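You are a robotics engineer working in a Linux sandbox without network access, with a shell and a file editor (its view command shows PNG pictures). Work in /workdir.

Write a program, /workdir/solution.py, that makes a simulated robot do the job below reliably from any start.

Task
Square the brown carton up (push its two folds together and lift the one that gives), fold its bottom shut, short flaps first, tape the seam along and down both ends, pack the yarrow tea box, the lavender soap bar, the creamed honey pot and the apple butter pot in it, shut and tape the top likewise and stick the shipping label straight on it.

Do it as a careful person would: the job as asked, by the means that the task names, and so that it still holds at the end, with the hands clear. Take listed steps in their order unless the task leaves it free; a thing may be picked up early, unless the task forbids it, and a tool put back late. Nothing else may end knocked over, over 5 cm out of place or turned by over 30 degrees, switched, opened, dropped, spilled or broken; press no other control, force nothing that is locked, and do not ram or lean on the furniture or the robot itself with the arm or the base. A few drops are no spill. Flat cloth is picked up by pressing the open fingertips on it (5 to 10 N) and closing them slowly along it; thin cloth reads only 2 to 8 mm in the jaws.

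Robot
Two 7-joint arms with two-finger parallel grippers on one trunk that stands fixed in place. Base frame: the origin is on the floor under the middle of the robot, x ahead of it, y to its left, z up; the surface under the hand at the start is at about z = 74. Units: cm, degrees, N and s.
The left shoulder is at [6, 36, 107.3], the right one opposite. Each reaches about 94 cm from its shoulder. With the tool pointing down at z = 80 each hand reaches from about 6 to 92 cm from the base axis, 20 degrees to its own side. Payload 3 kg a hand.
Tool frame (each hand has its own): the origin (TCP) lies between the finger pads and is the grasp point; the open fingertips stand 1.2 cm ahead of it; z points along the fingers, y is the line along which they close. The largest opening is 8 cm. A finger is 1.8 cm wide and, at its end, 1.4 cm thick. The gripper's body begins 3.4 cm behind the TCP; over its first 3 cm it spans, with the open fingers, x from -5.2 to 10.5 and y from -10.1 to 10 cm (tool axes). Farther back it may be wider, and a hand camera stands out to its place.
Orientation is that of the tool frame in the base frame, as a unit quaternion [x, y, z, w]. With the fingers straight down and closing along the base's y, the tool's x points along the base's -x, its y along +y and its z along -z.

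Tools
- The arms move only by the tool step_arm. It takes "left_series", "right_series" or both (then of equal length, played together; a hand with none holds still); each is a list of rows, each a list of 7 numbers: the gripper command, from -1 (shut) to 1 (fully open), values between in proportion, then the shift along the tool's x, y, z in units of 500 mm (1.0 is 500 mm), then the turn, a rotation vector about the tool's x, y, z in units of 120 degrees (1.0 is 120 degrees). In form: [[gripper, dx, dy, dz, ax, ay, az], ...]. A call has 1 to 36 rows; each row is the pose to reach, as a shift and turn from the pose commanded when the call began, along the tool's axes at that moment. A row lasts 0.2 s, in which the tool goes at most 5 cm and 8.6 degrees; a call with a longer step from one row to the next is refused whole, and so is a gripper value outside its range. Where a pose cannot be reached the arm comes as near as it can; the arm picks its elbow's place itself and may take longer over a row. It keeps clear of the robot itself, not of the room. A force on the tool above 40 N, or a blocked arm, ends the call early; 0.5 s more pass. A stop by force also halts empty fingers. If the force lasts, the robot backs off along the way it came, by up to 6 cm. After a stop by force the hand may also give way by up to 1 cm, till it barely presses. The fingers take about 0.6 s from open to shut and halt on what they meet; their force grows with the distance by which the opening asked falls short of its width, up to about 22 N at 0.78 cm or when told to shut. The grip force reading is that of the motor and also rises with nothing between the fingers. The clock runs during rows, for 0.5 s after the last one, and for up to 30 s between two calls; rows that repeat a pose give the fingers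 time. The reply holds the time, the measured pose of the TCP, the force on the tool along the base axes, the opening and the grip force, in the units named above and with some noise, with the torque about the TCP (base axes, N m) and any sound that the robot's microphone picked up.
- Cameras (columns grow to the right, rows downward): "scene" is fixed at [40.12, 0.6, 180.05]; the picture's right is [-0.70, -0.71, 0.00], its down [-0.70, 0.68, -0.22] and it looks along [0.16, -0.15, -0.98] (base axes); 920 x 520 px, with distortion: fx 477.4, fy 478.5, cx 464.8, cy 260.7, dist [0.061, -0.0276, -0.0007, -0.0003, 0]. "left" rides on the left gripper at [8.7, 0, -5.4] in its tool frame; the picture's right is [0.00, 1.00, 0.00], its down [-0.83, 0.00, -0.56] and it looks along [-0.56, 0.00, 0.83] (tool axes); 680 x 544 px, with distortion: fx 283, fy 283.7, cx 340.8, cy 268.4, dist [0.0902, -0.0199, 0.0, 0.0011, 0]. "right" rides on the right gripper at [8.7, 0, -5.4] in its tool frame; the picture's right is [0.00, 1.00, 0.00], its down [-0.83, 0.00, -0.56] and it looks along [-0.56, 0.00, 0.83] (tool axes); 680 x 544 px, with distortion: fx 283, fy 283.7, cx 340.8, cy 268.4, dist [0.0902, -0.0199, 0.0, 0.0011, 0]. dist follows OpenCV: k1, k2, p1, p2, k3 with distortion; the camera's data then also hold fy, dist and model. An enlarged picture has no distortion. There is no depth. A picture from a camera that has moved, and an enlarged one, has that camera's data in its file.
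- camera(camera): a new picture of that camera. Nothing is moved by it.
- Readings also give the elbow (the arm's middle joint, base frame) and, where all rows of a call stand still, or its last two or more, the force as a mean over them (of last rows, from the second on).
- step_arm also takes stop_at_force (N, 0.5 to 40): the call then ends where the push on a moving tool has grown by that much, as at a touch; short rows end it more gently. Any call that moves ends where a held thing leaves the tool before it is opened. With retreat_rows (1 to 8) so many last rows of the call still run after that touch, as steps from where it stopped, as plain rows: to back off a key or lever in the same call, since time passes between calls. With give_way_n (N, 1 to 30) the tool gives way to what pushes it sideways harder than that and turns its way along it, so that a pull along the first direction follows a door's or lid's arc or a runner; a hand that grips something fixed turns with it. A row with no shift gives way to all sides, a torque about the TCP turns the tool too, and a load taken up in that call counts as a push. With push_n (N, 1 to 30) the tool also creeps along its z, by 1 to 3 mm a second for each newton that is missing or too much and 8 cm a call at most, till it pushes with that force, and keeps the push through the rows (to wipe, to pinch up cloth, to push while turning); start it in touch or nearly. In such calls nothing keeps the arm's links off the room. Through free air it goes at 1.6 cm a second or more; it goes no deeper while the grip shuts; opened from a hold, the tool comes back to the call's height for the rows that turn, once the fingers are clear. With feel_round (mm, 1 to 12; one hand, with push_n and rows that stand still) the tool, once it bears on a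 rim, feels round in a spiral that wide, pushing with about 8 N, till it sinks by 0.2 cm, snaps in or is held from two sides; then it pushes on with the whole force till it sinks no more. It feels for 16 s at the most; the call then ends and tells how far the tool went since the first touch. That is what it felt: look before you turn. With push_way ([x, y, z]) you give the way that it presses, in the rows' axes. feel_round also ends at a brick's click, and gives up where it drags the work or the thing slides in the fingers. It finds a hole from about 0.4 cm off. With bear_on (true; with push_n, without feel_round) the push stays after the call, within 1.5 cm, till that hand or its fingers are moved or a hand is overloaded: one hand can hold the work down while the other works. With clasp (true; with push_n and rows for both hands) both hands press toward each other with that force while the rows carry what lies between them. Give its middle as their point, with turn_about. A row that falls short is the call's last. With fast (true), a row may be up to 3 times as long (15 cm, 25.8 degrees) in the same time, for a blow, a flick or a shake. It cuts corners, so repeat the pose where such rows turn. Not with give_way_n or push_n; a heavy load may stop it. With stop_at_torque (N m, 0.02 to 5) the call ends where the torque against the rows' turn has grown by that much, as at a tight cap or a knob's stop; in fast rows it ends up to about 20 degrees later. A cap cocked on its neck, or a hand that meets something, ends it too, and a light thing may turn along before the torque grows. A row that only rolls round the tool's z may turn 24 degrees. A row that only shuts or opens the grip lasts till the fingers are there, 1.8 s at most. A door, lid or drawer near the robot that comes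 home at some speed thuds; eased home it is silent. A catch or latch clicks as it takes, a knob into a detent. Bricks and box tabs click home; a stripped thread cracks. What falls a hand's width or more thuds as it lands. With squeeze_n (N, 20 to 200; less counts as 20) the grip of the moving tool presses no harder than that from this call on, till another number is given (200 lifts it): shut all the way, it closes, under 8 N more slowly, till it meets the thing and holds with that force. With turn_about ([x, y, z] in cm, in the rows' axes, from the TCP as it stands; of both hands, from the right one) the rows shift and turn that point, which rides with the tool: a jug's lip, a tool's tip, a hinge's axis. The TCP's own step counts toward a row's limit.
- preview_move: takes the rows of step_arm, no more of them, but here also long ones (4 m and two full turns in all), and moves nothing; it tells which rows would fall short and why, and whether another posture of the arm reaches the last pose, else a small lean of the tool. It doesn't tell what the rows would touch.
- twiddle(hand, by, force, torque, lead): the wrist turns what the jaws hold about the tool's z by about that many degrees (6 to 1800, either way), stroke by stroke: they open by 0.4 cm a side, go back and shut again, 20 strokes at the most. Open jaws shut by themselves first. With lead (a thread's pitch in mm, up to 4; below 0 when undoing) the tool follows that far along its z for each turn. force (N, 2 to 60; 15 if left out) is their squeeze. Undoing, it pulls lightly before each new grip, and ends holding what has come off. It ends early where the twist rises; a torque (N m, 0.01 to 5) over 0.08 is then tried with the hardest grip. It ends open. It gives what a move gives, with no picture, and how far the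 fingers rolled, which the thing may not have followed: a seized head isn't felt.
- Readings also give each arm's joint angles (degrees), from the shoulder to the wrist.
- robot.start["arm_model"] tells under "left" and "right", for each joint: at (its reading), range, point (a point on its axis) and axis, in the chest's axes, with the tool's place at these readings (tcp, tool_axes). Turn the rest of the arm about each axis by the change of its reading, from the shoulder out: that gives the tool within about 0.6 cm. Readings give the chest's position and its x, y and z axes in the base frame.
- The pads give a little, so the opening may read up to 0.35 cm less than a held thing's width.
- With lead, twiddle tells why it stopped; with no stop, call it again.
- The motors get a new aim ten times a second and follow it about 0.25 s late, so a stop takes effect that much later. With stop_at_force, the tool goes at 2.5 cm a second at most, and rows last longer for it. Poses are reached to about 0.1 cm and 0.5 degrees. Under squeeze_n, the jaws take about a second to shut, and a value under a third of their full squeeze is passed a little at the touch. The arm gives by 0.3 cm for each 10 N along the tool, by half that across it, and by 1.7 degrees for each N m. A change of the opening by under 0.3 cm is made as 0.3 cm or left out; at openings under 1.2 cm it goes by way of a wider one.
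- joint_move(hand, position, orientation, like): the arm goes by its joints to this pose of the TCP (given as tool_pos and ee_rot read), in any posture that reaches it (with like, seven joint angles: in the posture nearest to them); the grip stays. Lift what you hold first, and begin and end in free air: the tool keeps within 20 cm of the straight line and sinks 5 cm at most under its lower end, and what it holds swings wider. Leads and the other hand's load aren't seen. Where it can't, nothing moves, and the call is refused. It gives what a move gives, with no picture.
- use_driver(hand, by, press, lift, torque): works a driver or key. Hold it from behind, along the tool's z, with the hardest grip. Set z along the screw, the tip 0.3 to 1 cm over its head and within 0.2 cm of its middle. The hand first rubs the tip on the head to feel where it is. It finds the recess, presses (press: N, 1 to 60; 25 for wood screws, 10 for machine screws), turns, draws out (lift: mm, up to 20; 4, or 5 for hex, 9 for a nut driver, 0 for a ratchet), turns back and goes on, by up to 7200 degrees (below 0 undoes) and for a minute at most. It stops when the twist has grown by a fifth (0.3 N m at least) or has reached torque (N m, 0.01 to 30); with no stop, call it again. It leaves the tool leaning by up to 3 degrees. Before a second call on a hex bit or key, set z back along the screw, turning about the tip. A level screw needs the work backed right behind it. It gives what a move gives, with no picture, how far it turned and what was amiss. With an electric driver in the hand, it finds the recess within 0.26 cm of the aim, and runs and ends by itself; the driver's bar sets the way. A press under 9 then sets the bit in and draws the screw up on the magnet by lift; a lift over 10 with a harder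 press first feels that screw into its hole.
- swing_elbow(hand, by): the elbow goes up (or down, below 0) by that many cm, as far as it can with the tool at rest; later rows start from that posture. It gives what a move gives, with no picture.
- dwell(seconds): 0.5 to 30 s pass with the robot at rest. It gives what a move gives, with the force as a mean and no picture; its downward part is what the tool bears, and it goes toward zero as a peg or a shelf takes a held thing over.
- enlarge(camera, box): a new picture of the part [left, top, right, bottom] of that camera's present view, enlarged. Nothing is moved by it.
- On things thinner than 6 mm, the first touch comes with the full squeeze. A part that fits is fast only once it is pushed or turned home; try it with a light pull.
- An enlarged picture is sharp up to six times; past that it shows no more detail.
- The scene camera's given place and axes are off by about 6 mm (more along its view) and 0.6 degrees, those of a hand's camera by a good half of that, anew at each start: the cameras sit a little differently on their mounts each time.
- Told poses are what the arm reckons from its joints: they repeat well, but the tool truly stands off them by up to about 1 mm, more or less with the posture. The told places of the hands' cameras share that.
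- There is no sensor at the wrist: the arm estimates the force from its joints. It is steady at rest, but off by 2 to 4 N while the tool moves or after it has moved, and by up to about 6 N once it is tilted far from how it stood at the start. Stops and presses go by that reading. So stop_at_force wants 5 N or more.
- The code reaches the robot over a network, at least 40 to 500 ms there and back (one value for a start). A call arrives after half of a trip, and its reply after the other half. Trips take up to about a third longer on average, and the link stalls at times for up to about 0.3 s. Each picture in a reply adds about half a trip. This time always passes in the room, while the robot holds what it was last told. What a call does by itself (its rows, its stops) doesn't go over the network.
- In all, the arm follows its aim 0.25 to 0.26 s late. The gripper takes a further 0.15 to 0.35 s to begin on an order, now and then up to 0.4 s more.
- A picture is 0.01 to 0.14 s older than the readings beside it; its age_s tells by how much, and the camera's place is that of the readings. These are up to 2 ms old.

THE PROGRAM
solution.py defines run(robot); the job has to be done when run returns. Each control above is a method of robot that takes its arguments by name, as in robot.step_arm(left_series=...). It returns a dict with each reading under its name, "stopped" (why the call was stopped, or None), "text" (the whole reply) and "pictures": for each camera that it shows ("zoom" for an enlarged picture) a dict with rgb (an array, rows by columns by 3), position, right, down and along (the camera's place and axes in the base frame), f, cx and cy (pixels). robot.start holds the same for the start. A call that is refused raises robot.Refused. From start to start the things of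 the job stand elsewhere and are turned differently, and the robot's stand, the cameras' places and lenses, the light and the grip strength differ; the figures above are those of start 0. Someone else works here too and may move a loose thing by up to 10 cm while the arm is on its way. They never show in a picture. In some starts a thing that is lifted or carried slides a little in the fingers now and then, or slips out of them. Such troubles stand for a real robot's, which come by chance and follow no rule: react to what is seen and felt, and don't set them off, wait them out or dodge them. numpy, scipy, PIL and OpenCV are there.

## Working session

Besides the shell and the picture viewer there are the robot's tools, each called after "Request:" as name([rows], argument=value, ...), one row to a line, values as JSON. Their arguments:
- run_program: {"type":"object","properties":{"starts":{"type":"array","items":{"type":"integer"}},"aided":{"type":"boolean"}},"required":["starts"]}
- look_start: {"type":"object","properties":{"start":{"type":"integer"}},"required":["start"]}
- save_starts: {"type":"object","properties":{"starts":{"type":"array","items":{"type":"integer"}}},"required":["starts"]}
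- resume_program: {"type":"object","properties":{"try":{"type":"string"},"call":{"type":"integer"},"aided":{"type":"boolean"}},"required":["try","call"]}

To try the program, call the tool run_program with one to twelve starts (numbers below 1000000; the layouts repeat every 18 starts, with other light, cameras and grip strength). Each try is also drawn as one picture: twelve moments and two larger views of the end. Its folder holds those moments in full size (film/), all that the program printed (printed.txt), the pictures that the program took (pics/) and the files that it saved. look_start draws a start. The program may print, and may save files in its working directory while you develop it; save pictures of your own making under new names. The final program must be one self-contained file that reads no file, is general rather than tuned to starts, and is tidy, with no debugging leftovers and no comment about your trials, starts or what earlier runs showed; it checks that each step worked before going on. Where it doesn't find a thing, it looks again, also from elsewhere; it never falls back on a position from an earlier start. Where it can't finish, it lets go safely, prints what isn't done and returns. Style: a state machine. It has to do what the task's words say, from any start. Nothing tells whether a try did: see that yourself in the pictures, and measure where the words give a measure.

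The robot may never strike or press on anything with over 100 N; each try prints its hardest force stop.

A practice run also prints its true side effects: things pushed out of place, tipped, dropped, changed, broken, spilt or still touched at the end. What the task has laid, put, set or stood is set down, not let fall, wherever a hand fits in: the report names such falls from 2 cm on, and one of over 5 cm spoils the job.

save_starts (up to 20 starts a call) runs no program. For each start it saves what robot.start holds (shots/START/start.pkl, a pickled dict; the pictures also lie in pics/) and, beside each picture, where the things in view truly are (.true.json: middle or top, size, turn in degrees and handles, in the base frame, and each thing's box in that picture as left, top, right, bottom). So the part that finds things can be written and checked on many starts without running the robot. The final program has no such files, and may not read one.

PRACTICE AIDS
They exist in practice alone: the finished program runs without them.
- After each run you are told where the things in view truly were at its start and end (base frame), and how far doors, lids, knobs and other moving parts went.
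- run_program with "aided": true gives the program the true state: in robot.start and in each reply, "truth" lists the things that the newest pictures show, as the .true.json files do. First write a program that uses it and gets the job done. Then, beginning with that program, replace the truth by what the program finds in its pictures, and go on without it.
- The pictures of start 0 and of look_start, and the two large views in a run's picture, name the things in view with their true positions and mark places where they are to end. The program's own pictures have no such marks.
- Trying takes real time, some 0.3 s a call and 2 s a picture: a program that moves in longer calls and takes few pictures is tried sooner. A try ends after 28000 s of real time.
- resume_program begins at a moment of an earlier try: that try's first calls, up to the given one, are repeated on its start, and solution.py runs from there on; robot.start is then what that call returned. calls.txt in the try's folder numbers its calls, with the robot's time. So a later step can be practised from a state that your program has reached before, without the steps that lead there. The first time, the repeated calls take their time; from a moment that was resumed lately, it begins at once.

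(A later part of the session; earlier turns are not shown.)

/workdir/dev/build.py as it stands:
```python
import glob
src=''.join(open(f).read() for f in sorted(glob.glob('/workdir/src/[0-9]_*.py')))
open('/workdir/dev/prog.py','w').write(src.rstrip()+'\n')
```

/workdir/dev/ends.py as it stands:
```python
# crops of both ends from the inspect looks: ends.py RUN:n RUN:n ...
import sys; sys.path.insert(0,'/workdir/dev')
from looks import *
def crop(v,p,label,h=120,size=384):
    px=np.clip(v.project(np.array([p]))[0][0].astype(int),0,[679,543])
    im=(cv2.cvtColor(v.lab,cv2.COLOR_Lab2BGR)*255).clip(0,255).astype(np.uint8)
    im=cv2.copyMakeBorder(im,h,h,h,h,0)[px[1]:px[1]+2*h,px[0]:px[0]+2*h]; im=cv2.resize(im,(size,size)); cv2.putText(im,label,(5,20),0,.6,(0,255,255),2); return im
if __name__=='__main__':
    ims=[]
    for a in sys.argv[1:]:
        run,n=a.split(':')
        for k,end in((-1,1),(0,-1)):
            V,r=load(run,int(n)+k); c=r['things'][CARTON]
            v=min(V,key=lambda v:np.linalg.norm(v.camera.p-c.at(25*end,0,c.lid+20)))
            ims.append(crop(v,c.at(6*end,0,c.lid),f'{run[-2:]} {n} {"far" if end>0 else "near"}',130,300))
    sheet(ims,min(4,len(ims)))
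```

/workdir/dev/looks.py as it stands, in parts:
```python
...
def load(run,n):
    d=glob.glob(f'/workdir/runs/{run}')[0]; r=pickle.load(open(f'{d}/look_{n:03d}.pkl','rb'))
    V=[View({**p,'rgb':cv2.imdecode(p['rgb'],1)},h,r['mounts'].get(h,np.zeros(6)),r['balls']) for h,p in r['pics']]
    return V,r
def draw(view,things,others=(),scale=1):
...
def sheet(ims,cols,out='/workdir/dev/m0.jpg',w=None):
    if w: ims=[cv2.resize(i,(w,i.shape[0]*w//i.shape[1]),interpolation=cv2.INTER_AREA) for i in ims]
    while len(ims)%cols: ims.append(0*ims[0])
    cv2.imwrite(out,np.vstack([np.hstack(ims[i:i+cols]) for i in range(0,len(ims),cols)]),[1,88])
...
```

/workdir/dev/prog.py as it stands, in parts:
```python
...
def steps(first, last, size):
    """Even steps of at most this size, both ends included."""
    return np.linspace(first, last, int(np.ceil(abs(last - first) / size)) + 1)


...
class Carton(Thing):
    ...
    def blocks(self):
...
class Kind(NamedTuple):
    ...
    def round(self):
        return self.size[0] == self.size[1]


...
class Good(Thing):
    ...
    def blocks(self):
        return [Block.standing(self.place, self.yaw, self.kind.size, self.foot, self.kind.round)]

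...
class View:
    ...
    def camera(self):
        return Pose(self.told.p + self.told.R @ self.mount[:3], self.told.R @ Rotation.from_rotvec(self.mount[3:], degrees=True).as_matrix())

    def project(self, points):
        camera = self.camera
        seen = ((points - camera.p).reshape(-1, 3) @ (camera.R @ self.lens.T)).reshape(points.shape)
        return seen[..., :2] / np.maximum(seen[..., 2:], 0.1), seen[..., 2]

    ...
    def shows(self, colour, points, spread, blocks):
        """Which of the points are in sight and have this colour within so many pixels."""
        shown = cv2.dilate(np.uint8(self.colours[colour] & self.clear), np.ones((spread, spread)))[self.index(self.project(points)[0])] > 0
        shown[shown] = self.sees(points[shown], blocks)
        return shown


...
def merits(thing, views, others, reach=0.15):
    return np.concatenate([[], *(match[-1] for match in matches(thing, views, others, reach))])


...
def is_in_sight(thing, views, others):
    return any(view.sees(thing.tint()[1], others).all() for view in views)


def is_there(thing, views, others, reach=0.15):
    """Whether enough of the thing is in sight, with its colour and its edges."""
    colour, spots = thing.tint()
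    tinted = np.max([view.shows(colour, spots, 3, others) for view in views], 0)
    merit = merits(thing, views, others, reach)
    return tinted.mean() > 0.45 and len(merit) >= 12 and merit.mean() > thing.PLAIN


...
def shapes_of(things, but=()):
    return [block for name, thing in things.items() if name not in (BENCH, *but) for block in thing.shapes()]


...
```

Request:
run_program(starts=[87,74,86,77,78,76,81,84], aided=true)

```text
start 87: the program ran to its end; ended at 230 s after 96 calls; force stops 0; side effects: none; picture: runs/064_start87/film.png
truly, at the start (base frame, cm): brown carton middle [64.6, -17.5, 74.2], turned -88.0 degrees; yarrow tea box middle [78.6, -0.3, 75.8], turned 59.0 degrees; brown carton inside top [60.2, -17.7, 82.8], turned -88.0 degrees; lavender soap bar middle [89.5, -5.1, 75.3], turned 96.0 degrees; creamed honey pot middle [68.7, 6.1, 76.0], turned 107.0 degrees; apple butter pot middle [63.6, 22.1, 76.0], turned -81.0 degrees; shipping label middle [84.3, 13.4, 81.5], turned -76.0 degrees; brown carton back bottom flap middle [55.8, -34.8, 75.2], turned to 0.0 degrees (shut 90.0, open 0.0); brown carton back wall middle [65.2, -34.5, 75.2], turned to 178.0 degrees (shut 90.0, open 0.0); brown carton front bottom flap middle [55.2, -17.8, 74.2], turned to 0.0 degrees (shut 90.0, open 0.0); brown carton left bottom flap middle [55.5, -14.3, 74.9], turned to 0.0 degrees (shut 90.0, open 0.0); brown carton back top flap middle [74.6, -34.2, 75.2], turned to 0.0 degrees (shut 90.0, open 0.0); brown carton left wall middle [64.5, -14.0, 74.9], turned to 2.0 degrees (shut 90.0, open 0.0); brown carton front top flap middle [74.0, -17.2, 74.2], turned to 0.0 degrees (shut 90.0, open 0.0); brown carton left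 top flap middle [73.5, -13.7, 74.9], turned to 0.0 degrees (shut 90.0, open 0.0); label feeder middle [86.9, 14.0, 77.7], turned -76.0 degrees
truly, at the end (base frame, cm): brown carton middle [66.9, -27.0, 74.2], turned -90.0 degrees; yarrow tea box middle [70.7, 15.8, 75.8], turned 59.0 degrees; brown carton inside top [62.5, -27.0, 82.8], turned -90.0 degrees; lavender soap bar middle [89.5, -5.1, 75.3], turned 96.0 degrees; creamed honey pot middle [68.7, 6.1, 76.0], turned 107.0 degrees; apple butter pot middle [63.6, 22.1, 76.0], turned -81.0 degrees; shipping label middle [84.3, 13.4, 81.5], turned -76.0 degrees; brown carton back bottom flap middle [57.5, -44.0, 75.1], turned to 0.4 degrees (shut 90.0, open 0.0); brown carton right bottom flap middle [57.9, -47.5, 74.5], turned to -0.0 degrees (shut 90.0, open 0.0); brown carton back wall middle [66.9, -44.0, 75.2], turned to 178.0 degrees (shut 90.0, open 0.0); brown carton right wall middle [66.8, -47.5, 74.5], turned to 2.0 degrees (shut 90.0, open 0.0); brown carton right top flap middle [75.8, -47.6, 74.5], turned to 0.0 degrees (shut 90.0, open 0.0); brown carton back top flap middle [76.2, -44.0, 75.2], turned to 0.0 degrees (shut 90.0, open 0.0)
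truly, parts that move: brown carton back bottom flap turns from 90 (shut) to 0 (open) degrees: 0 at the start, 0 to 0.4 on the way, 0.4 at the end; brown carton back wall turns from 90 (shut) to 0 (open) degrees: 178 at the start, 178 to 178 on the way, 178 at the end; brown carton front bottom flap turns from 90 (shut) to 0 (open) degrees: 0 at the start, 0 to 0.1 on the way, 0 at the end; brown carton left bottom flap turns from 90 (shut) to 0 (open) degrees: 0 at the start, 0 to 0.3 on the way, 0.3 at the end; brown carton back top flap turns from 90 (shut) to 0 (open) degrees: 0 at the start, 0 to 0 on the way, 0 at the end; brown carton left wall turns from 90 (shut) to 0 (open) degrees: 2 at the start, 2 to 2 on the way, 2 at the end; brown carton front top flap turns from 90 (shut) to 0 (open) degrees: 0 at the start, 0 to 0.1 on the way, 0.1 at the end; brown carton left top flap turns from 90 (shut) to 0 (open) degrees: 0 at the start, 0 to 0 on the way, 0 at the end
make_room: the carton is in the way
make_room: the apple butter pot has moved
make_room: the carton is in the way
make_room: the apple butter pot has moved
lay_out: the apple butter pot has moved
make_room: the carton is in the way
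make_room: the apple butter pot has moved
Not done: squaring the carton up
Not done: shutting and taping its bottom
Not done: packing the yarrow tea box
Not done: packing the lavender soap bar
Not done: packing the creamed honey pot
Not done: packing the apple butter pot
Not done: shutting and taping its top
Not done: sticking the label on straight

start 74: the program ran to its end; ended at 694 s after 243 calls; force stops 0; side effects: none; picture: runs/064_start74/film.png
truly, at the start (base frame, cm): yarrow tea box middle [55.1, 5.5, 75.8], turned 154.0 degrees; brown carton inside top [51.3, -20.8, 82.8], turned -87.0 degrees; lavender soap bar middle [75.3, -8.5, 75.3], turned -45.0 degrees; creamed honey pot middle [45.3, 19.0, 76.0], turned 99.0 degrees; apple butter pot middle [54.7, 24.6, 76.0], turned 169.0 degrees; shipping label middle [74.2, 11.6, 81.5], turned -92.0 degrees; label feeder middle [76.8, 11.5, 77.7], turned -92.0 degrees; brown carton front bottom flap middle [46.3, -21.1, 74.2], turned to 0.0 degrees (shut 90.0, open 0.0); brown carton left bottom flap middle [46.5, -17.6, 74.9], turned to 0.0 degrees (shut 90.0, open 0.0); brown carton left wall middle [55.5, -17.1, 74.9], turned to 2.0 degrees (shut 90.0, open 0.0); brown carton back bottom flap middle [47.3, -38.1, 75.2], turned to 0.0 degrees (shut 90.0, open 0.0); brown carton back wall middle [56.7, -37.6, 75.2], turned to 178.0 degrees (shut 90.0, open 0.0); brown carton left top flap middle [64.5, -16.6, 74.9], turned to 0.0 degrees (shut 90.0, open 0.0); brown carton front top flap middle [65.1, -20.1, 74.2], turned to 0.0 degrees (shut 90.0, open 0.0); brown carton back top flap middle [66.0, -37.0, 75.2], turned to 0.0 degrees (shut 90.0, open 0.0); jar of damsons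 middle [97.0, 7.0, 82.2], turned -95.0 degrees
truly, at the end (base frame, cm): brown carton middle [49.7, -15.7, 79.2], turned 52.0 degrees; yarrow tea box middle [55.1, 5.5, 75.8], turned 154.0 degrees; brown carton inside top [56.5, -21.1, 74.8], turned 52.0 degrees; lavender soap bar middle [61.9, 13.8, 75.3], turned -45.0 degrees; creamed honey pot middle [45.3, 19.0, 76.0], turned 99.0 degrees; apple butter pot middle [54.7, 24.6, 76.0], turned 169.0 degrees; shipping label middle [74.2, 11.6, 81.5], turned -92.0 degrees; brown carton left top flap middle [49.1, -30.5, 88.2], turned to -0.0 degrees (shut 90.0, open 0.0); brown carton back top flap middle [66.9, -28.7, 85.5], turned to -74.1 degrees (shut 90.0, open 0.0); brown carton left wall middle [49.1, -30.5, 79.2], turned to 88.5 degrees (shut 90.0, open 0.0); red tape gun middle [60.1, -69.6, 76.9], turned 10.0 degrees; brown carton right top flap middle [64.2, -11.4, 88.2], turned to 0.0 degrees (shut 90.0, open 0.0); label feeder middle [76.8, 11.5, 77.7], turned -92.0 degrees; brown carton back wall middle [63.6, -26.1, 79.2], turned to 91.5 degrees (shut 90.0, open 0.0); brown carton front top flap middle [46.5, -13.1, 85.4], turned to -75.2 degrees (shut 90.0, open 0.0)
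truly, parts that move: brown carton front bottom flap turns from 90 (shut) to 0 (open) degrees: 0 at the start, -116.8 to 90.3 on the way, 90.1 at the end; brown carton left bottom flap turns from 90 (shut) to 0 (open) degrees: 0 at the start, 0 to 147.1 on the way, 89.9 at the end; brown carton left wall turns from 90 (shut) to 0 (open) degrees: 2 at the start, 2 to 135 on the way, 88.5 at the end; brown carton back bottom flap turns from 90 (shut) to 0 (open) degrees: 0 at the start, -119 to 90.3 on the way, 90 at the end; brown carton back wall turns from 90 (shut) to 0 (open) degrees: 178 at the start, 45 to 178 on the way, 91.5 at the end; brown carton left top flap turns from 90 (shut) to 0 (open) degrees: 0 at the start, 0 to 0 on the way, -0 at the end; brown carton front top flap turns from 90 (shut) to 0 (open) degrees: 0 at the start, -124.7 to 1.5 on the way, -75.2 at the end; brown carton back top flap turns from 90 (shut) to 0 (open) degrees: 0 at the start, -122.9 to 1.4 on the way, -74.1 at the end
tape: a thing has slipped out of the fingers
Not done: packing the yarrow tea box
Not done: packing the lavender soap bar
Not done: packing the creamed honey pot
Not done: packing the apple butter pot
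Not done: shutting and taping its top
Not done: sticking the label on straight

start 86: the program ran to its end; ended at 1314 s after 465 calls; force stops 0; side effects: none; picture: runs/064_start86/film.png
truly, at the start (base frame, cm): brown carton middle [66.5, -24.7, 74.2], turned -113.0 degrees; yarrow tea box middle [66.2, -2.2, 75.8], turned 39.0 degrees; brown carton inside top [62.4, -22.9, 82.8], turned -113.0 degrees; lavender soap bar middle [78.9, -4.3, 75.3], turned 75.0 degrees; creamed honey pot middle [56.4, 10.9, 76.0], turned -156.0 degrees; apple butter pot middle [53.2, 0.8, 76.0], turned 40.0 degrees; shipping label middle [75.8, 11.6, 81.5], turned -83.0 degrees; brown carton back bottom flap middle [51.3, -36.7, 75.2], turned to 0.0 degrees (shut 90.0, open 0.0); brown carton front bottom flap middle [57.8, -21.1, 74.2], turned to 0.0 degrees (shut 90.0, open 0.0); brown carton left bottom flap middle [59.5, -18.0, 74.9], turned to 0.0 degrees (shut 90.0, open 0.0); brown carton back wall middle [59.9, -40.3, 75.2], turned to 178.0 degrees (shut 90.0, open 0.0); brown carton left wall middle [67.8, -21.4, 74.9], turned to 2.0 degrees (shut 90.0, open 0.0); brown carton back top flap middle [68.6, -44.0, 75.2], turned to 0.0 degrees (shut 90.0, open 0.0); label feeder middle [78.4, 11.9, 77.7], turned -83.0 degrees; brown carton front top flap middle [75.1, -28.3, 74.2], turned to 0.0 degrees (shut 90.0, open 0.0); brown carton left top flap middle [76.1, -24.9, 74.9], turned to 0.0 degrees (shut 90.0, open 0.0)
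truly, at the end (base frame, cm): brown carton middle [52.9, -16.1, 79.2], turned 21.0 degrees; shipping label middle [56.0, -19.5, 84.5], turned -69.0 degrees; brown carton back top flap middle [58.1, -28.0, 84.3], turned to 90.1 degrees (shut 90.0, open 0.0); brown carton left top flap middle [48.9, -26.8, 83.9], turned to 90.0 degrees (shut 90.0, open 0.0); brown carton back wall middle [59.7, -32.1, 79.2], turned to 91.7 degrees (shut 90.0, open 0.0); brown carton left wall middle [45.0, -28.5, 79.2], turned to 88.3 degrees (shut 90.0, open 0.0); red tape gun middle [65.1, -69.5, 76.9], turned 10.0 degrees; brown carton front top flap middle [54.5, -20.1, 84.3], turned to 90.2 degrees (shut 90.0, open 0.0); brown carton right top flap middle [63.7, -21.3, 83.9], turned to 90.0 degrees (shut 90.0, open 0.0); label feeder middle [78.4, 11.9, 77.7], turned -83.0 degrees
truly, parts that move: brown carton back bottom flap turns from 90 (shut) to 0 (open) degrees: 0 at the start, -119.3 to 90.3 on the way, 90 at the end; brown carton front bottom flap turns from 90 (shut) to 0 (open) degrees: 0 at the start, -116.9 to 90.3 on the way, 90 at the end; brown carton left bottom flap turns from 90 (shut) to 0 (open) degrees: 0 at the start, 0 to 146.6 on the way, 89.7 at the end; brown carton back wall turns from 90 (shut) to 0 (open) degrees: 178 at the start, 45 to 178 on the way, 91.7 at the end; brown carton left wall turns from 90 (shut) to 0 (open) degrees: 2 at the start, 2 to 135 on the way, 88.3 at the end; brown carton back top flap turns from 90 (shut) to 0 (open) degrees: 0 at the start, -127.9 to 90.3 on the way, 90.1 at the end; brown carton front top flap turns from 90 (shut) to 0 (open) degrees: 0 at the start, -120 to 90.3 on the way, 90.2 at the end; brown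 carton left top flap turns from 90 (shut) to 0 (open) degrees: 0 at the start, -2 to 148.6 on the way, 90 at the end

start 77: the program ran to its end; ended at 537 s after 190 calls; force stops 0; side effects: none; picture: runs/064_start77/film.png
truly, at the start (base frame, cm): brown carton middle [71.5, -13.3, 74.2], turned -92.0 degrees; yarrow tea box middle [65.4, 6.7, 75.8], turned -138.0 degrees; brown carton inside top [67.0, -13.1, 82.8], turned -92.0 degrees; lavender soap bar middle [77.8, 8.4, 75.3], turned 158.0 degrees; creamed honey pot middle [59.5, 16.3, 76.0], turned 4.0 degrees; apple butter pot middle [67.4, 19.3, 76.0], turned -19.0 degrees; shipping label middle [89.0, 8.6, 81.5], turned -98.0 degrees; brown carton front bottom flap middle [62.1, -12.9, 74.2], turned to 0.0 degrees (shut 90.0, open 0.0); brown carton back bottom flap middle [61.4, -29.9, 75.2], turned to 0.0 degrees (shut 90.0, open 0.0); brown carton left bottom flap middle [62.7, -9.4, 74.9], turned to 0.0 degrees (shut 90.0, open 0.0); brown carton back wall middle [70.8, -30.3, 75.2], turned to 178.0 degrees (shut 90.0, open 0.0); brown carton left wall middle [71.6, -9.8, 74.9], turned to 2.0 degrees (shut 90.0, open 0.0); brown carton front top flap middle [80.9, -13.7, 74.2], turned to 0.0 degrees (shut 90.0, open 0.0); brown carton left top flap middle [80.6, -10.2, 74.9], turned to 0.0 degrees (shut 90.0, open 0.0); brown carton back top flap middle [80.2, -30.7, 75.2], turned to 0.0 degrees (shut 90.0, open 0.0)
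truly, at the end (base frame, cm): brown carton middle [54.7, -11.9, 79.2], turned 51.0 degrees; yarrow tea box middle [65.4, 6.7, 75.8], turned -138.0 degrees; brown carton inside top [61.5, -17.3, 74.8], turned 51.0 degrees; lavender soap bar middle [77.8, 8.4, 75.3], turned 158.0 degrees; creamed honey pot middle [59.5, 16.3, 76.0], turned 4.0 degrees; apple butter pot middle [67.4, 19.3, 76.0], turned -19.0 degrees; shipping label middle [89.0, 8.6, 81.5], turned -98.0 degrees; brown carton left top flap middle [54.1, -26.6, 88.2], turned to -0.0 degrees (shut 90.0, open 0.0); brown carton right top flap middle [69.3, -7.5, 88.2], turned to 0.0 degrees (shut 90.0, open 0.0); brown carton front top flap middle [51.4, -9.3, 85.4], turned to -75.2 degrees (shut 90.0, open 0.0); brown carton left wall middle [54.1, -26.6, 79.2], turned to 87.8 degrees (shut 90.0, open 0.0); brown carton back top flap middle [71.9, -24.8, 85.5], turned to -73.9 degrees (shut 90.0, open 0.0); red tape gun middle [75.4, -64.5, 76.9], turned 10.0 degrees
truly, parts that move: brown carton front bottom flap turns from 90 (shut) to 0 (open) degrees: 0 at the start, -116.6 to 90.3 on the way, 90.1 at the end; brown carton back bottom flap turns from 90 (shut) to 0 (open) degrees: 0 at the start, -120.2 to 90.3 on the way, 90 at the end; brown carton left bottom flap turns from 90 (shut) to 0 (open) degrees: 0 at the start, 0 to 149.9 on the way, 89.9 at the end; brown carton back wall turns from 90 (shut) to 0 (open) degrees: 178 at the start, 45 to 178 on the way, 92.2 at the end; brown carton left wall turns from 90 (shut) to 0 (open) degrees: 2 at the start, 2 to 135 on the way, 87.8 at the end; brown carton front top flap turns from 90 (shut) to 0 (open) degrees: 0 at the start, -125 to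 1.7 on the way, -75.2 at the end; brown carton left top flap turns from 90 (shut) to 0 (open) degrees: 0 at the start, 0 to 0 on the way, -0 at the end; brown carton back top flap turns from 90 (shut) to 0 (open) degrees: 0 at the start, -122.4 to 1.9 on the way, -73.9 at the end
Not done: packing the yarrow tea box
Not done: packing the lavender soap bar
Not done: packing the creamed honey pot
Not done: packing the apple butter pot
Not done: shutting and taping its top
Not done: sticking the label on straight

start 78: the program ran to its end; ended at 977 s after 394 calls; force stops 0; side effects: none; picture: runs/064_start78/film.png
truly, at the start (base frame, cm): brown carton middle [58.3, -18.2, 74.2], turned -88.0 degrees; yarrow tea box middle [65.7, 0.2, 75.8], turned -20.0 degrees; brown carton inside top [53.9, -18.4, 82.8], turned -88.0 degrees; lavender soap bar middle [66.4, 20.6, 75.3], turned -129.0 degrees; creamed honey pot middle [61.4, 10.1, 76.0], turned 30.0 degrees; apple butter pot middle [51.2, 17.3, 76.0], turned -129.0 degrees; shipping label middle [81.3, 7.9, 81.5], turned -96.0 degrees; brown carton back wall middle [59.0, -35.1, 75.2], turned to 178.0 degrees (shut 90.0, open 0.0); brown carton back top flap middle [68.4, -34.8, 75.2], turned to 0.0 degrees (shut 90.0, open 0.0); brown carton back bottom flap middle [49.6, -35.5, 75.2], turned to 0.0 degrees (shut 90.0, open 0.0); brown carton front top flap middle [67.7, -17.8, 74.2], turned to 0.0 degrees (shut 90.0, open 0.0); brown carton left wall middle [58.2, -14.7, 74.9], turned to 2.0 degrees (shut 90.0, open 0.0); brown carton left top flap middle [67.2, -14.3, 74.9], turned to 0.0 degrees (shut 90.0, open 0.0); brown carton front bottom flap middle [49.0, -18.6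, 74.2], turned to 0.0 degrees (shut 90.0, open 0.0); brown carton left bottom flap middle [49.2, -15.0, 74.9], turned to 0.0 degrees (shut 90.0, open 0.0); label feeder middle [83.8, 7.7, 77.7], turned -96.0 degrees
truly, at the end (base frame, cm): brown carton middle [58.3, -12.0, 79.2], turned 22.0 degrees; shipping label middle [61.5, -15.6, 84.5], turned -68.0 degrees; brown carton left top flap middle [54.4, -22.9, 83.9], turned to 90.0 degrees (shut 90.0, open 0.0); brown carton back top flap middle [63.5, -24.0, 84.3], turned to 90.1 degrees (shut 90.0, open 0.0); brown carton back wall middle [65.1, -28.0, 79.2], turned to 91.2 degrees (shut 90.0, open 0.0); brown carton left wall middle [50.4, -24.6, 79.2], turned to 88.8 degrees (shut 90.0, open 0.0); red tape gun middle [70.3, -69.6, 76.9], turned 10.0 degrees
truly, parts that move: brown carton back wall turns from 90 (shut) to 0 (open) degrees: 178 at the start, 45 to 178 on the way, 91.2 at the end; brown carton back top flap turns from 90 (shut) to 0 (open) degrees: 0 at the start, -127.3 to 90.3 on the way, 90.1 at the end; brown carton back bottom flap turns from 90 (shut) to 0 (open) degrees: 0 at the start, -122.5 to 90.3 on the way, 90 at the end; brown carton front top flap turns from 90 (shut) to 0 (open) degrees: 0 at the start, -120.9 to 90.3 on the way, 90.2 at the end; brown carton left wall turns from 90 (shut) to 0 (open) degrees: 2 at the start, 2 to 135 on the way, 88.8 at the end; brown carton left top flap turns from 90 (shut) to 0 (open) degrees: 0 at the start, 0 to 147.8 on the way, 90 at the end; brown carton front bottom flap turns from 90 (shut) to 0 (open) degrees: 0 at the start, -123.9 to 90.4 on the way, 90 at the end; brown carton left bottom flap turns from 90 (shut) to 0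 (open) degrees: 0 at the start, 0 to 147.3 on the way, 89.7 at the end

start 76: the program ran to its end; ended at 867 s after 341 calls; force stops 0; side effects: none; picture: runs/064_start76/film.png
truly, at the start (base frame, cm): brown carton middle [51.6, -9.9, 74.2], turned -91.0 degrees; yarrow tea box middle [56.6, 12.9, 75.8], turned -37.0 degrees; brown carton inside top [47.1, -9.8, 82.8], turned -91.0 degrees; lavender soap bar middle [57.4, 29.9, 75.3], turned -162.0 degrees; creamed honey pot middle [68.4, 10.4, 76.0], turned -148.0 degrees; apple butter pot middle [43.2, 13.6, 76.0], turned -96.0 degrees; shipping label middle [72.2, 26.2, 81.5], turned -112.0 degrees; carton leaflet middle [82.0, -25.4, 87.3], turned -105.0 degrees; brown carton back top flap middle [60.5, -27.1, 75.2], turned to 0.0 degrees (shut 90.0, open 0.0); brown carton front top flap middle [60.9, -10.1, 74.2], turned to 0.0 degrees (shut 90.0, open 0.0); brown carton right top flap middle [60.0, -30.6, 74.5], turned to -0.0 degrees (shut 90.0, open 0.0); brown carton left top flap middle [60.6, -6.6, 74.9], turned to 0.0 degrees (shut 90.0, open 0.0); brown carton back wall middle [51.1, -26.9, 75.2], turned to 178.0 degrees (shut 90.0, open 0.0); label feeder middle [74.6, 25.2, 77.7], turned -112.0 degrees; brown carton right wall middle [51.0, -30.4, 74.5], turned to 2.0 degrees (shut 90.0, open 0.0); brown carton left wall middle [51.6, -6.4, 74.9], turned to 2.0 degrees (shut 90.0, open 0.0)
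truly, at the end (base frame, cm): brown carton middle [51.9, -11.9, 79.2], turned 22.0 degrees; shipping label middle [53.6, -15.9, 84.5], turned -68.0 degrees; red tape gun middle [60.5, -59.4, 76.9], turned 10.0 degrees; brown carton back top flap middle [57.3, -23.7, 84.3], turned to 90.1 degrees (shut 90.0, open 0.0); label feeder middle [74.6, 25.2, 77.7], turned -112.0 degrees; brown carton left top flap middle [48.1, -22.6, 83.8], turned to 91.3 degrees (shut 90.0, open 0.0); brown carton back wall middle [59.0, -27.8, 79.2], turned to 92.0 degrees (shut 90.0, open 0.0); brown carton left wall middle [44.1, -24.4, 79.2], turned to 88.0 degrees (shut 90.0, open 0.0)
truly, parts that move: brown carton back top flap turns from 90 (shut) to 0 (open) degrees: 0 at the start, -115.8 to 90.3 on the way, 90.1 at the end; brown carton front top flap turns from 90 (shut) to 0 (open) degrees: 0 at the start, -119.3 to 90.3 on the way, 90.3 at the end; brown carton right top flap turns from 90 (shut) to 0 (open) degrees: -0 at the start, -0 to 150.2 on the way, 90.7 at the end; brown carton left top flap turns from 90 (shut) to 0 (open) degrees: 0 at the start, 0 to 151.2 on the way, 91.3 at the end; brown carton back wall turns from 90 (shut) to 0 (open) degrees: 178 at the start, 45 to 178 on the way, 92 at the end; brown carton right wall turns from 90 (shut) to 0 (open) degrees: 2 at the start, 2 to 135 on the way, 88 at the end; brown carton left wall turns from 90 (shut) to 0 (open) degrees: 2 at the start, 2 to 135 on the way, 88 at the end; brown carton left bottom flap turns from 90 (shut) to 0 (open) degrees: 0 at the start, 0 to 150 on the way, 89.7 at the end

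start 81: the program ran to its end; ended at 549 s after 179 calls; force stops 0; side effects: none; picture: runs/064_start81/film.png
truly, at the start (base frame, cm): brown carton middle [64.8, -23.2, 74.2], turned -110.0 degrees; yarrow tea box middle [56.3, 25.2, 75.8], turned 164.0 degrees; brown carton inside top [60.7, -21.6, 82.8], turned -110.0 degrees; lavender soap bar middle [50.9, 3.1, 75.3], turned 53.0 degrees; creamed honey pot middle [61.9, 9.6, 76.0], turned -7.0 degrees; apple butter pot middle [67.7, 19.1, 76.0], turned -129.0 degrees; shipping label middle [78.2, 6.3, 81.5], turned -92.0 degrees; brown carton back bottom flap middle [50.1, -35.8, 75.2], turned to 0.0 degrees (shut 90.0, open 0.0); brown carton back wall middle [58.9, -39.1, 75.2], turned to 178.0 degrees (shut 90.0, open 0.0); brown carton front bottom flap middle [56.0, -19.9, 74.2], turned to 0.0 degrees (shut 90.0, open 0.0); brown carton back top flap middle [67.7, -42.4, 75.2], turned to 0.0 degrees (shut 90.0, open 0.0); brown carton left bottom flap middle [57.6, -16.8, 74.9], turned to 0.0 degrees (shut 90.0, open 0.0); brown carton left wall middle [66.1, -19.9, 74.9], turned to 2.0 degrees (shut 90.0, open 0.0); brown carton front top flap middle [73.6, -26.5, 74.2], turned to 0.0 degrees (shut 90.0, open 0.0); brown carton left top flap middle [74.5, -23.1, 74.9], turned to 0.0 degrees (shut 90.0, open 0.0); red tape gun middle [65.4, -64.6, 76.9], turned 10.0 degrees
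truly, at the end (base frame, cm): brown carton middle [55.8, -14.9, 87.6], turned -160.0 degrees; yarrow tea box middle [56.3, 25.2, 75.8], turned 164.0 degrees; brown carton inside top [58.8, -23.0, 92.1], turned -160.0 degrees; lavender soap bar middle [50.9, 3.1, 75.3], turned 53.0 degrees; creamed honey pot middle [61.9, 9.6, 76.0], turned -7.0 degrees; apple butter pot middle [67.7, 19.1, 76.0], turned -129.0 degrees; shipping label middle [78.2, 6.3, 81.5], turned -92.0 degrees; brown carton back bottom flap middle [60.7, -28.6, 96.0], turned to 41.1 degrees (shut 90.0, open 0.0); brown carton right bottom flap middle [51.4, -25.8, 92.3], turned to 90.8 degrees (shut 90.0, open 0.0); brown carton back wall middle [61.7, -31.3, 87.6], turned to 90.6 degrees (shut 90.0, open 0.0); brown carton right wall middle [47.3, -27.2, 87.6], turned to 89.4 degrees (shut 90.0, open 0.0); brown carton front bottom flap middle [56.8, -17.5, 96.0], turned to 40.4 degrees (shut 90.0, open 0.0); brown carton left bottom flap middle [66.1, -20.3, 92.2], turned to 91.3 degrees (shut 90.0, open 0.0); brown carton back top flap middle [61.6, -31.2, 78.3], turned to 0.9 degrees (shut 90.0, open 0.0); brown carton right top flap middle [47.3, -27.2, 78.7], turned to -0.0 degrees (shut 90.0, open 0.0); red tape gun middle [62.6, -75.9, 76.7], turned 44.0 degrees
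truly, parts that move: brown carton back bottom flap turns from 90 (shut) to 0 (open) degrees: 0 at the start, -123.4 to 90.3 on the way, 41.1 at the end; brown carton back wall turns from 90 (shut) to 0 (open) degrees: 178 at the start, 45 to 178 on the way, 90.6 at the end; brown carton front bottom flap turns from 90 (shut) to 0 (open) degrees: 0 at the start, -123.5 to 89.8 on the way, 40.4 at the end; brown carton back top flap turns from 90 (shut) to 0 (open) degrees: 0 at the start, 0 to 1 on the way, 0.9 at the end; brown carton left bottom flap turns from 90 (shut) to 0 (open) degrees: 0 at the start, 0 to 151.1 on the way, 91.3 at the end; brown carton left wall turns from 90 (shut) to 0 (open) degrees: 2 at the start, 2 to 135 on the way, 89.4 at the end; brown carton front top flap turns from 90 (shut) to 0 (open) degrees: 0 at the start, 0 to 1.3 on the way, 1 at the end; brown carton left top flap turns from 90 (shut) to 0 (open) degrees: 0 at the start, 0 to 0 on the way, -0 at the end
tape: a thing has slipped out of the fingers
tape: the tape gun is not in sight
tape: the tape gun is not in sight
tape: the tape gun is not in sight
Not done: shutting and taping its bottom
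Not done: packing the yarrow tea box
Not done: packing the lavender soap bar
Not done: packing the creamed honey pot
Not done: packing the apple butter pot
Not done: shutting and taping its top
Not done: sticking the label on straight

start 84: the program ran to its end; ended at 1109 s after 452 calls; force stops 0; side effects: none; picture: runs/064_start84/film.png
truly, at the start (base frame, cm): brown carton middle [56.0, -21.5, 74.2], turned -90.0 degrees; yarrow tea box middle [61.5, -0.4, 75.8], turned 109.0 degrees; brown carton inside top [51.5, -21.5, 82.8], turned -90.0 degrees; lavender soap bar middle [62.2, 11.8, 75.3], turned 166.0 degrees; creamed honey pot middle [52.1, 19.8, 76.0], turned 59.0 degrees; apple butter pot middle [44.7, 0.2, 76.0], turned -135.0 degrees; shipping label middle [73.0, 8.0, 81.5], turned -90.0 degrees; label feeder middle [75.6, 8.0, 77.7], turned -90.0 degrees; brown carton back bottom flap middle [46.6, -38.5, 75.2], turned to 0.0 degrees (shut 90.0, open 0.0); brown carton front bottom flap middle [46.6, -21.5, 74.2], turned to 0.0 degrees (shut 90.0, open 0.0); brown carton left bottom flap middle [47.0, -18.0, 74.9], turned to 0.0 degrees (shut 90.0, open 0.0); brown carton back wall middle [56.0, -38.5, 75.2], turned to 178.0 degrees (shut 90.0, open 0.0); brown carton left wall middle [56.0, -18.0, 74.9], turned to 2.0 degrees (shut 90.0, open 0.0); brown carton back top flap middle [65.4, -38.5, 75.2], turned to 0.0 degrees (shut 90.0, open 0.0); brown carton front top flap middle [65.4, -21.5, 74.2], turned to 0.0 degrees (shut 90.0, open 0.0); brown carton left top flap middle [65.0, -18.0, 74.9], turned to 0.0 degrees (shut 90.0, open 0.0)
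truly, at the end (base frame, cm): brown carton middle [46.4, -15.4, 79.2], turned 52.0 degrees; yarrow tea box middle [50.9, -18.6, 76.2], turned -38.0 degrees; brown carton inside top [53.3, -20.7, 74.8], turned 52.0 degrees; lavender soap bar middle [50.7, -18.8, 79.3], turned 142.0 degrees; creamed honey pot middle [57.6, -24.2, 76.4], turned -69.0 degrees; apple butter pot middle [42.3, 7.1, 76.7], turned -169.0 degrees; shipping label middle [73.0, 8.0, 81.5], turned -90.0 degrees; brown carton left top flap middle [45.9, -30.3, 88.2], turned to -0.0 degrees (shut 90.0, open 0.0); brown carton back top flap middle [63.5, -28.5, 85.4], turned to -75.3 degrees (shut 90.0, open 0.0); brown carton right top flap middle [60.8, -11.1, 88.2], turned to 0.0 degrees (shut 90.0, open 0.0); red tape gun middle [60.1, -69.6, 76.9], turned 10.0 degrees; brown carton left wall middle [45.9, -30.3, 79.2], turned to 89.5 degrees (shut 90.0, open 0.0); brown carton back wall middle [60.2, -26.0, 79.2], turned to 90.5 degrees (shut 90.0, open 0.0); label feeder middle [75.6, 8.0, 77.7], turned -90.0 degrees; brown carton front top flap middle [43.2, -12.9, 85.6], turned to -72.7 degrees (shut 90.0, open 0.0)
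truly, parts that move: brown carton back bottom flap turns from 90 (shut) to 0 (open) degrees: 0 at the start, -123.7 to 90.4 on the way, 90 at the end; brown carton front bottom flap turns from 90 (shut) to 0 (open) degrees: 0 at the start, -123.7 to 90.4 on the way, 90.2 at the end; brown carton left bottom flap turns from 90 (shut) to 0 (open) degrees: 0 at the start, 0 to 145.8 on the way, 89.9 at the end; brown carton back wall turns from 90 (shut) to 0 (open) degrees: 178 at the start, 45 to 178 on the way, 90.5 at the end; brown carton left wall turns from 90 (shut) to 0 (open) degrees: 2 at the start, 2 to 135 on the way, 89.5 at the end; brown carton back top flap turns from 90 (shut) to 0 (open) degrees: 0 at the start, -126.5 to 1.2 on the way, -75.3 at the end; brown carton front top flap turns from 90 (shut) to 0 (open) degrees: 0 at the start, -120.6 to 1.3 on the way, -72.7 at the end; brown carton left top flap turns from 90 (shut) to 0 (open) degrees: 0 at the start, 0 to 0 on the way, -0 at the end
pack: the yarrow tea box has moved
pack: the apple butter pot has moved
pack: the apple butter pot has moved
pack: the apple butter pot is not in sight
recover: the apple butter pot is not in sight
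recover: the apple butter pot is not in sight
recover: the apple butter pot is not in sight
recover: the apple butter pot is not in sight
recover: the apple butter pot is not in sight
recover: the apple butter pot is not in sight
recover: the apple butter pot is not in sight
recover: the apple butter pot is not in sight
recover: the apple butter pot is not in sight
recover: the apple butter pot is not in sight
recover: the apple butter pot is not in sight
recover: the apple butter pot is not in sight
Not done: packing the apple butter pot
Not done: shutting and taping its top
Not done: sticking the label on straight
```

```bash
cd /workdir; L(){ grep -v '^    #' runs/064_start$1/log.txt | grep -v '  plan' | awk '/^  look/ && !/BAD|LOST/ {next} {print}' | sed 's/ real.*//' | tr '\n' ';' | sed 's/ call / /g; s/  */ /g' | cut -c1-${2:-1500}; echo; echo; }; L 87; L 77 900; L 86 1200; grep -A28 '^pack' runs/064_start84/log.txt | tail -n +60 | grep -v '^    #' | head -24
```

```text
survey 0 t0;lay_out 8 t11;make_room 16 t54;make_room 24 t69;make_room 42 t99; !! Blocked: the carton is in the way;move_aside 42 t99; look 11 apple seen 61.5 16.6 -25.3 74.0 | true 63.6 22.1 7.3 74.0 | 7s BAD;make_room 51 t118; look 12 apple seen 63.6 22.1 -52.7 74.0 | true 63.6 22.1 -25.3 74.0 | 5s BAD; !! Moved: the apple butter pot has moved;lay_out 56 t133;make_room 64 t151; !! Blocked: the carton is in the way;move_aside 64 t151; look 16 apple seen 61.3 16.0 -85.3 74.0 | true 63.6 22.1 -52.7 74.0 | 7s BAD;make_room 69 t163; look 17 apple seen 63.6 22.1 -112.7 74.0 | true 63.6 22.1 -85.3 74.0 | 4s BAD; !! Moved: the apple butter pot has moved;lay_out 74 t178; look 18 apple seen 61.2 16.0 -105.3 74.0 | true 63.6 22.1 -112.7 74.0 | 6s BAD; !! Moved: the apple butter pot has moved;lay_out 79 t187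; look 20 apple seen 63.6 22.3 -123.3 74.0 | true 63.6 22.1 -105.3 74.0 | 9s BAD;make_room 84 t198; !! Blocked: the carton is in the way;move_aside 84 t198; look 22 apple seen 61.2 16.5 -150.7 74.0 | true 63.6 22.1 -123.3 74.0 | 9s BAD;make_room 89 t210; look 23 apple seen 63.5 22.1 -158.0 74.0 | true 63.6 22.1 -150.7 74.0 | 5s BAD; !! Moved: the apple butter pot has moved;finish 94 t224;end 96 t230;


survey 0 t0;lay_out 8 t10;open_up 16 t53;square 24 t76;stand 35 t122;spread 45 t151;fold_short 58 t181;fold_long 68 t213;tape 79 t258;inspect 120 t362; find 21 carton bottom up sealed True seen 58.8 -18.1 21.2 87 | true 58.7 -18.0 21.4 88;turn 138 t391;spread 149 t433;spread 160 t465;spread 169 t487;spread 178 t507;finish 187 t528;end 190 t537;


survey 0 t0;lay_out 8 t13;make_room 16 t60;make_room 33 t94;make_room 41 t112; look 10 apple seen 53.3 0.9 -7.3 74.0 | true 53.2 0.8 0.0 74.0 | 5s BAD;open_up 58 t144;square 67 t173;stand 78 t221;spread 88 t255;fold_short 100 t289;fold_long 110 t323;tape 120 t371;inspect 158 t487; find 29 carton bottom up sealed True seen 56.4 -23.8 20.8 89 | true 56.5 -23.8 21.2 88;turn 172 t513;spread 181 t557;spread 194 t597;spread 203 t622;pack 212 t647;pack 232 t691;pack 254 t739;spread 272 t776;pack 283 t807;fold_short 303 t851;fold_long 313 t884;tape 324 t931;inspect 362 t1050; find 60 carton upright sealed True seen 56.8 -24.0 20.5 92 | true 56.8 -24.0 20.7 92;tape 377 t1080;inspect 413 t1194; find 65 carton upright sealed True seen 56.9 -24.0 20.5 91 | true 56.8 -24.0 20.7 91;stick 425 t1221;press 441 t1268;finish 463 t1306;end 465 t1314;


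  look 50 apple  seen 41.6 0.2 32.7 74.0 | true 41.6 0.3 -0.0 74.0 | 5s BAD
  !! Moved: the apple butter pot has moved
pack call 287 t741 real 2082
  plan c15.9 m13
  look 51 apple  seen 41.6 0.2 32.7 74.0 | true 41.6 0.3 32.7 74.0 | 7s
  look 52 apple  seen 42.0 9.3 40.0 74.0 | true 42.3 7.1 32.7 72.9 | 6s BAD
pack call 292 t751 real 2111
  plan c3.2 m29
  look 53 apple  seen 42.2 7.1 52.7 74.0 | true 42.3 7.1 40.0 72.9 | 7s BAD
  !! Moved: the apple butter pot has moved
pack call 302 t767 real 2148
  plan c4.9 m28
  look 54 apple  seen 42.2 7.1 52.7 74.0 | true 42.3 7.1 52.7 72.9 | 6s LOST BAD
  !! Lost: the apple butter pot is not in sight
recover call 308 t775 real 2170
  find 56 carton upright sealed False seen 53.3 -20.7 52.1 90 -75 -1 -72 -0 | true 53.3 -20.7 52.2 90 -75 0 -73 -0
  !! Lost: the apple butter pot is not in sight
recover call 318 t792 real 2221
  find 59 carton upright sealed False seen 53.3 -20.7 52.1 90 -75 -1 -72 0 | true 53.3 -20.7 52.2 90 -75 0 -73 -0
  !! Lost: the apple butter pot is not in sight
recover call 330 t816 real 2293
```

```bash
cd /workdir; awk '/^pack call 2[78]/{p=1} /^pack call 302/{p=0} p' runs/064_start84/log.txt | cut -c1-150 | tail -32; cat dev/looks.py | head -30
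```

```text
pack call 281 t732 real 2059
  plan c16.0 m13
    #282 t735 step_arm l4 lF[-2, 1, 0] w7.96 rF[1, 0, -1] w7.99  
    #283 t737 joint_move left lF[0, 0, 4] w7.96 rF[1, 1, 0] w7.99  
    #284 t739 joint_move left lF[-1, 0, 2] w7.96 rF[1, 1, 1] w7.99  
    #285 t741 joint_move left lF[-2, 0, 1] w7.96 rF[1, 1, 2] w7.99  
  look 50 apple  seen 41.6 0.2 32.7 74.0 | true 41.6 0.3 -0.0 74.0 | 5s BAD
  !! Moved: the apple butter pot has moved
pack call 287 t741 real 2082
  plan c15.9 m13
  look 51 apple  seen 41.6 0.2 32.7 74.0 | true 41.6 0.3 32.7 74.0 | 7s
    #290 t751 step_arm l30 lF[0, 2, 0] w7.96 rF[0, 1, 2] w7.99  
  look 52 apple  seen 42.0 9.3 40.0 74.0 | true 42.3 7.1 32.7 72.9 | 6s BAD
pack call 292 t751 real 2111
  plan c3.2 m29
    #293 t755 step_arm l4 lF[0, 2, 0] w7.17 rF[1, 1, 2] w7.99  
    #294 t757 joint_move left lF[0, 0, -1] w7.17 rF[1, 1, 2] w7.99  
    #295 t759 joint_move left lF[1, -1, 3] w7.17 rF[1, 1, 1] w7.99  
    #296 t761 joint_move left lF[-1, -2, 4] w7.17 rF[1, 0, 1] w7.99  
    #297 t763 joint_move left lF[-2, -3, 4] w7.17 rF[1, 0, 2] w7.99  
    #298 t764 joint_move left lF[-1, -2, 1] w7.17 rF[2, 1, 0] w7.99  
    #299 t766 joint_move left lF[-1, -2, 1] w7.17 rF[1, 1, 0] w7.99  
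    #300 t767 joint_move left lF[0, -2, 2] w7.17 rF[1, 1, 1] w7.99  
  look 53 apple  seen 42.2 7.1 52.7 74.0 | true 42.3 7.1 40.0 72.9 | 7s BAD
  !! Moved: the apple butter pot has moved
import sys,pickle,time,glob; sys.path.insert(0,'/workdir/dev')
import build
from wrap import *
def load(run,n):
    d=glob.glob(f'/workdir/runs/{run}')[0]; r=pickle.load(open(f'{d}/look_{n:03d}.pkl','rb'))
    V=[View({**p,'rgb':cv2.imdecode(p['rgb'],1)},h,r['mounts'].get(h,np.zeros(6)),r['balls']) for h,p in r['pics']]
    return V,r
def draw(view,things,others=(),scale=1):
    im=(cv2.cvtColor(view.lab,cv2.COLOR_Lab2BGR)*255).clip(0,255).astype(np.uint8); im[~view.clear]//=2
    im=cv2.resize(im,None,fx=scale,fy=scale,interpolation=cv2.INTER_CUBIC)
    bl=[b for t in things for b in t.shapes()]+list(others)
    for t in things:
        p,w=t.edges(); s=view.sees(p,bl)
        if not s.any(): continue
        m=view.nearest_edges(p[s],w[s],0.15)[2]
        for q,mm in zip(view.project(p[s])[0],m): cv2.circle(im,tuple(((q+.5)*scale-.5).round().astype(int).tolist()),1,(0,255,0) if mm>.3 else (255,0,255),-1)
    return im
def sheet(ims,cols,out='/workdir/dev/m0.jpg',w=None):
    if w: ims=[cv2.resize(i,(w,i.shape[0]*w//i.shape[1]),interpolation=cv2.INTER_AREA) for i in ims]
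    while len(ims)%cols: ims.append(0*ims[0])
    cv2.imwrite(out,np.vstack([np.hstack(ims[i:i+cols]) for i in range(0,len(ims),cols)]),[1,88])
if __name__=='__main__':
    ims=[]
    for a in sys.argv[2:]:
        n,_,name=a.partition(':'); V,r=load(sys.argv[1],int(n)); name=[k for k in r['things'] if k.startswith(name or 'carton')][0]
        t=true_thing(name,r['T'],r['things'][name]) or r['things'][name]
        for v in V: im=draw(v,[t],shapes_of(r['things'],[name])); cv2.putText(im,f'{n} {v.hand}',(5,20),0,.7,(0,255,255),2); ims.append(im)
    sheet(ims,4 if len(ims)>4 else 2,w=500 if len(ims)>4 else None)
```

```bash
cd /workdir/dev; cat > t1.py <<'EOF'
from looks import *
from ends import crop
V,r=load('064_start87',11); t=r['things'][APPLE]; o=shapes_of(r['things'],[APPLE]); ims=[]
g=t.put((61.5,16.6))
for v in V:
    print(v.hand,'in sight',is_in_sight(t,[v],o),'there',is_there(t,[v],o,.5),merits(t,[v],o,.5).round(1),'ghost',is_there(g,[v],o),merits(g,[v],o).round(1))
im=draw(V[0],[t,g],o,2); px=(V[0].project(np.array([t.at(0,0,t.top)]))[0][0]*2).astype(int); print(px)
im=cv2.copyMakeBorder(im,150,150,150,150,0)[px[1]:px[1]+300,px[0]:px[0]+300]; ims.append(im)
for n,end in((59,1),(60,-1)):
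    V,r=load('064_start86',n); c=r['things'][CARTON]; v=min(V,key=lambda v:np.linalg.norm(v.camera.p-c.at(25*end,0,c.lid+20)))
    ims.append(crop(v,c.at(6*end,0,c.lid),str(n),130,300))
VV=load('064_start86',59)[0]+load('064_start86',60)[0]; c=replace(c,sealed=True,x=56.8,y=-24,yaw=20.5,corner=92)
for spots in [c.spots(steps(-11,11,2),[0],c.lid)]+[np.array([c.at(e*(LENGTH/2+CARD),0,c.lid-d) for d in(1,2,3,4)]) for e in(1,-1)]:
    print(np.max([v.shows('orange',spots,3,c.blocks()) for v in VV],0).astype(int))
sheet(ims,3)
EOF
python3 t1.py; awk '/^tape call 324/{p=1} /^inspect call 362/{p=0} p' ../runs/064_start86/log.txt | grep -i -n 'snap\|rip' | cut -c1-140
```

```text
left in sight False there False [] ghost False []
right in sight True there False [0.  0.  0.  0.4 0.4 0.5 0.6 0.6 0.5 0.2 0.  0.  0.  0.  0.  0.9 1.  1.
 1.  1.  0.9 0.9 0.  0.  0.  0.  0.  0.5 0.6 0.  0.  0.  0.  1.  1.  1.
 1.  1.  0.  0.  0. ] ghost True [0.  0.9 0.9 1.  1.  1.  0.  1.  1.  0.7 0.9 0.4 0.6 0.9 0.  0.8 1.  0.
 1.  0.7 0.9 1.  0.4 0.  0.  0.  0.6 1.  1.  0.  0.9 0.  0.4 1.  1.  0.
 0.9 0.9 0.7 0.6 0.  0. ]
[ -29867 -224797]
[1 1 1 1 1 1 1 1 1 1 1 1]
[1 1 1 1]
[0 0 0 1]
18:    #341 t982 step_arm l32r32 lF[-1, 1, 19] w7.92 rF[8, 3, -7] w2.24  heard: rip
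19:    #342 t987 step_arm l20r20 lF[-1, 1, 19] w7.92 rF[3, 0, -4] w2.18  heard: rip
21:    #344 t990 step_arm r3 lF[0, 1, 18] w7.92 rF[3, 0, 1] w2.18  heard: rip
24:    #347 t1002 step_arm l36r36 lF[3, -1, 0] w7.99 rF[2, 1, 6] w2.18  heard: rip, rip
27:    #350 t1014 step_arm l36r36 lF[0, 2, 10] w4.01 rF[3, 1, 6] w2.18  heard: rip, rip, rip
28:    #351 t1023 step_arm l36r36 lF[-1, 2, 11] w4.01 rF[2, 0, -3] w2.18  heard: rip, rip, rip
32:    #355 t1031 step_arm l10r10 lF[0, 1, 10] w4.01 rF[0, -2, -4] w2.21  heard: snapTraceback (most recent call last):
  File "/workdir/dev/t1.py", line 15, in <module>
    sheet(ims,3)
    ~~~~~^^^^^^^
  File "/workdir/dev/looks.py", line 21, in sheet
    cv2.imwrite(out,np.vstack([np.hstack(ims[i:i+cols]) for i in range(0,len(ims),cols)]),[1,88])
                               ~~~~~~~~~^^^^^^^^^^^^^^^
    return _nx.concatenate(arrs, 1, dtype=dtype, casting=casting)
           ~~~~~~~~~~~~~~~^^^^^^^^^^^^^^^^^^^^^^^^^^^^^^^^^^^^^^^
ValueError: all the input array dimensions except for the concatenation axis must match exactly, but along dimension 0, the array at index 0 has size 0 and the array at index 1 has size 300
```

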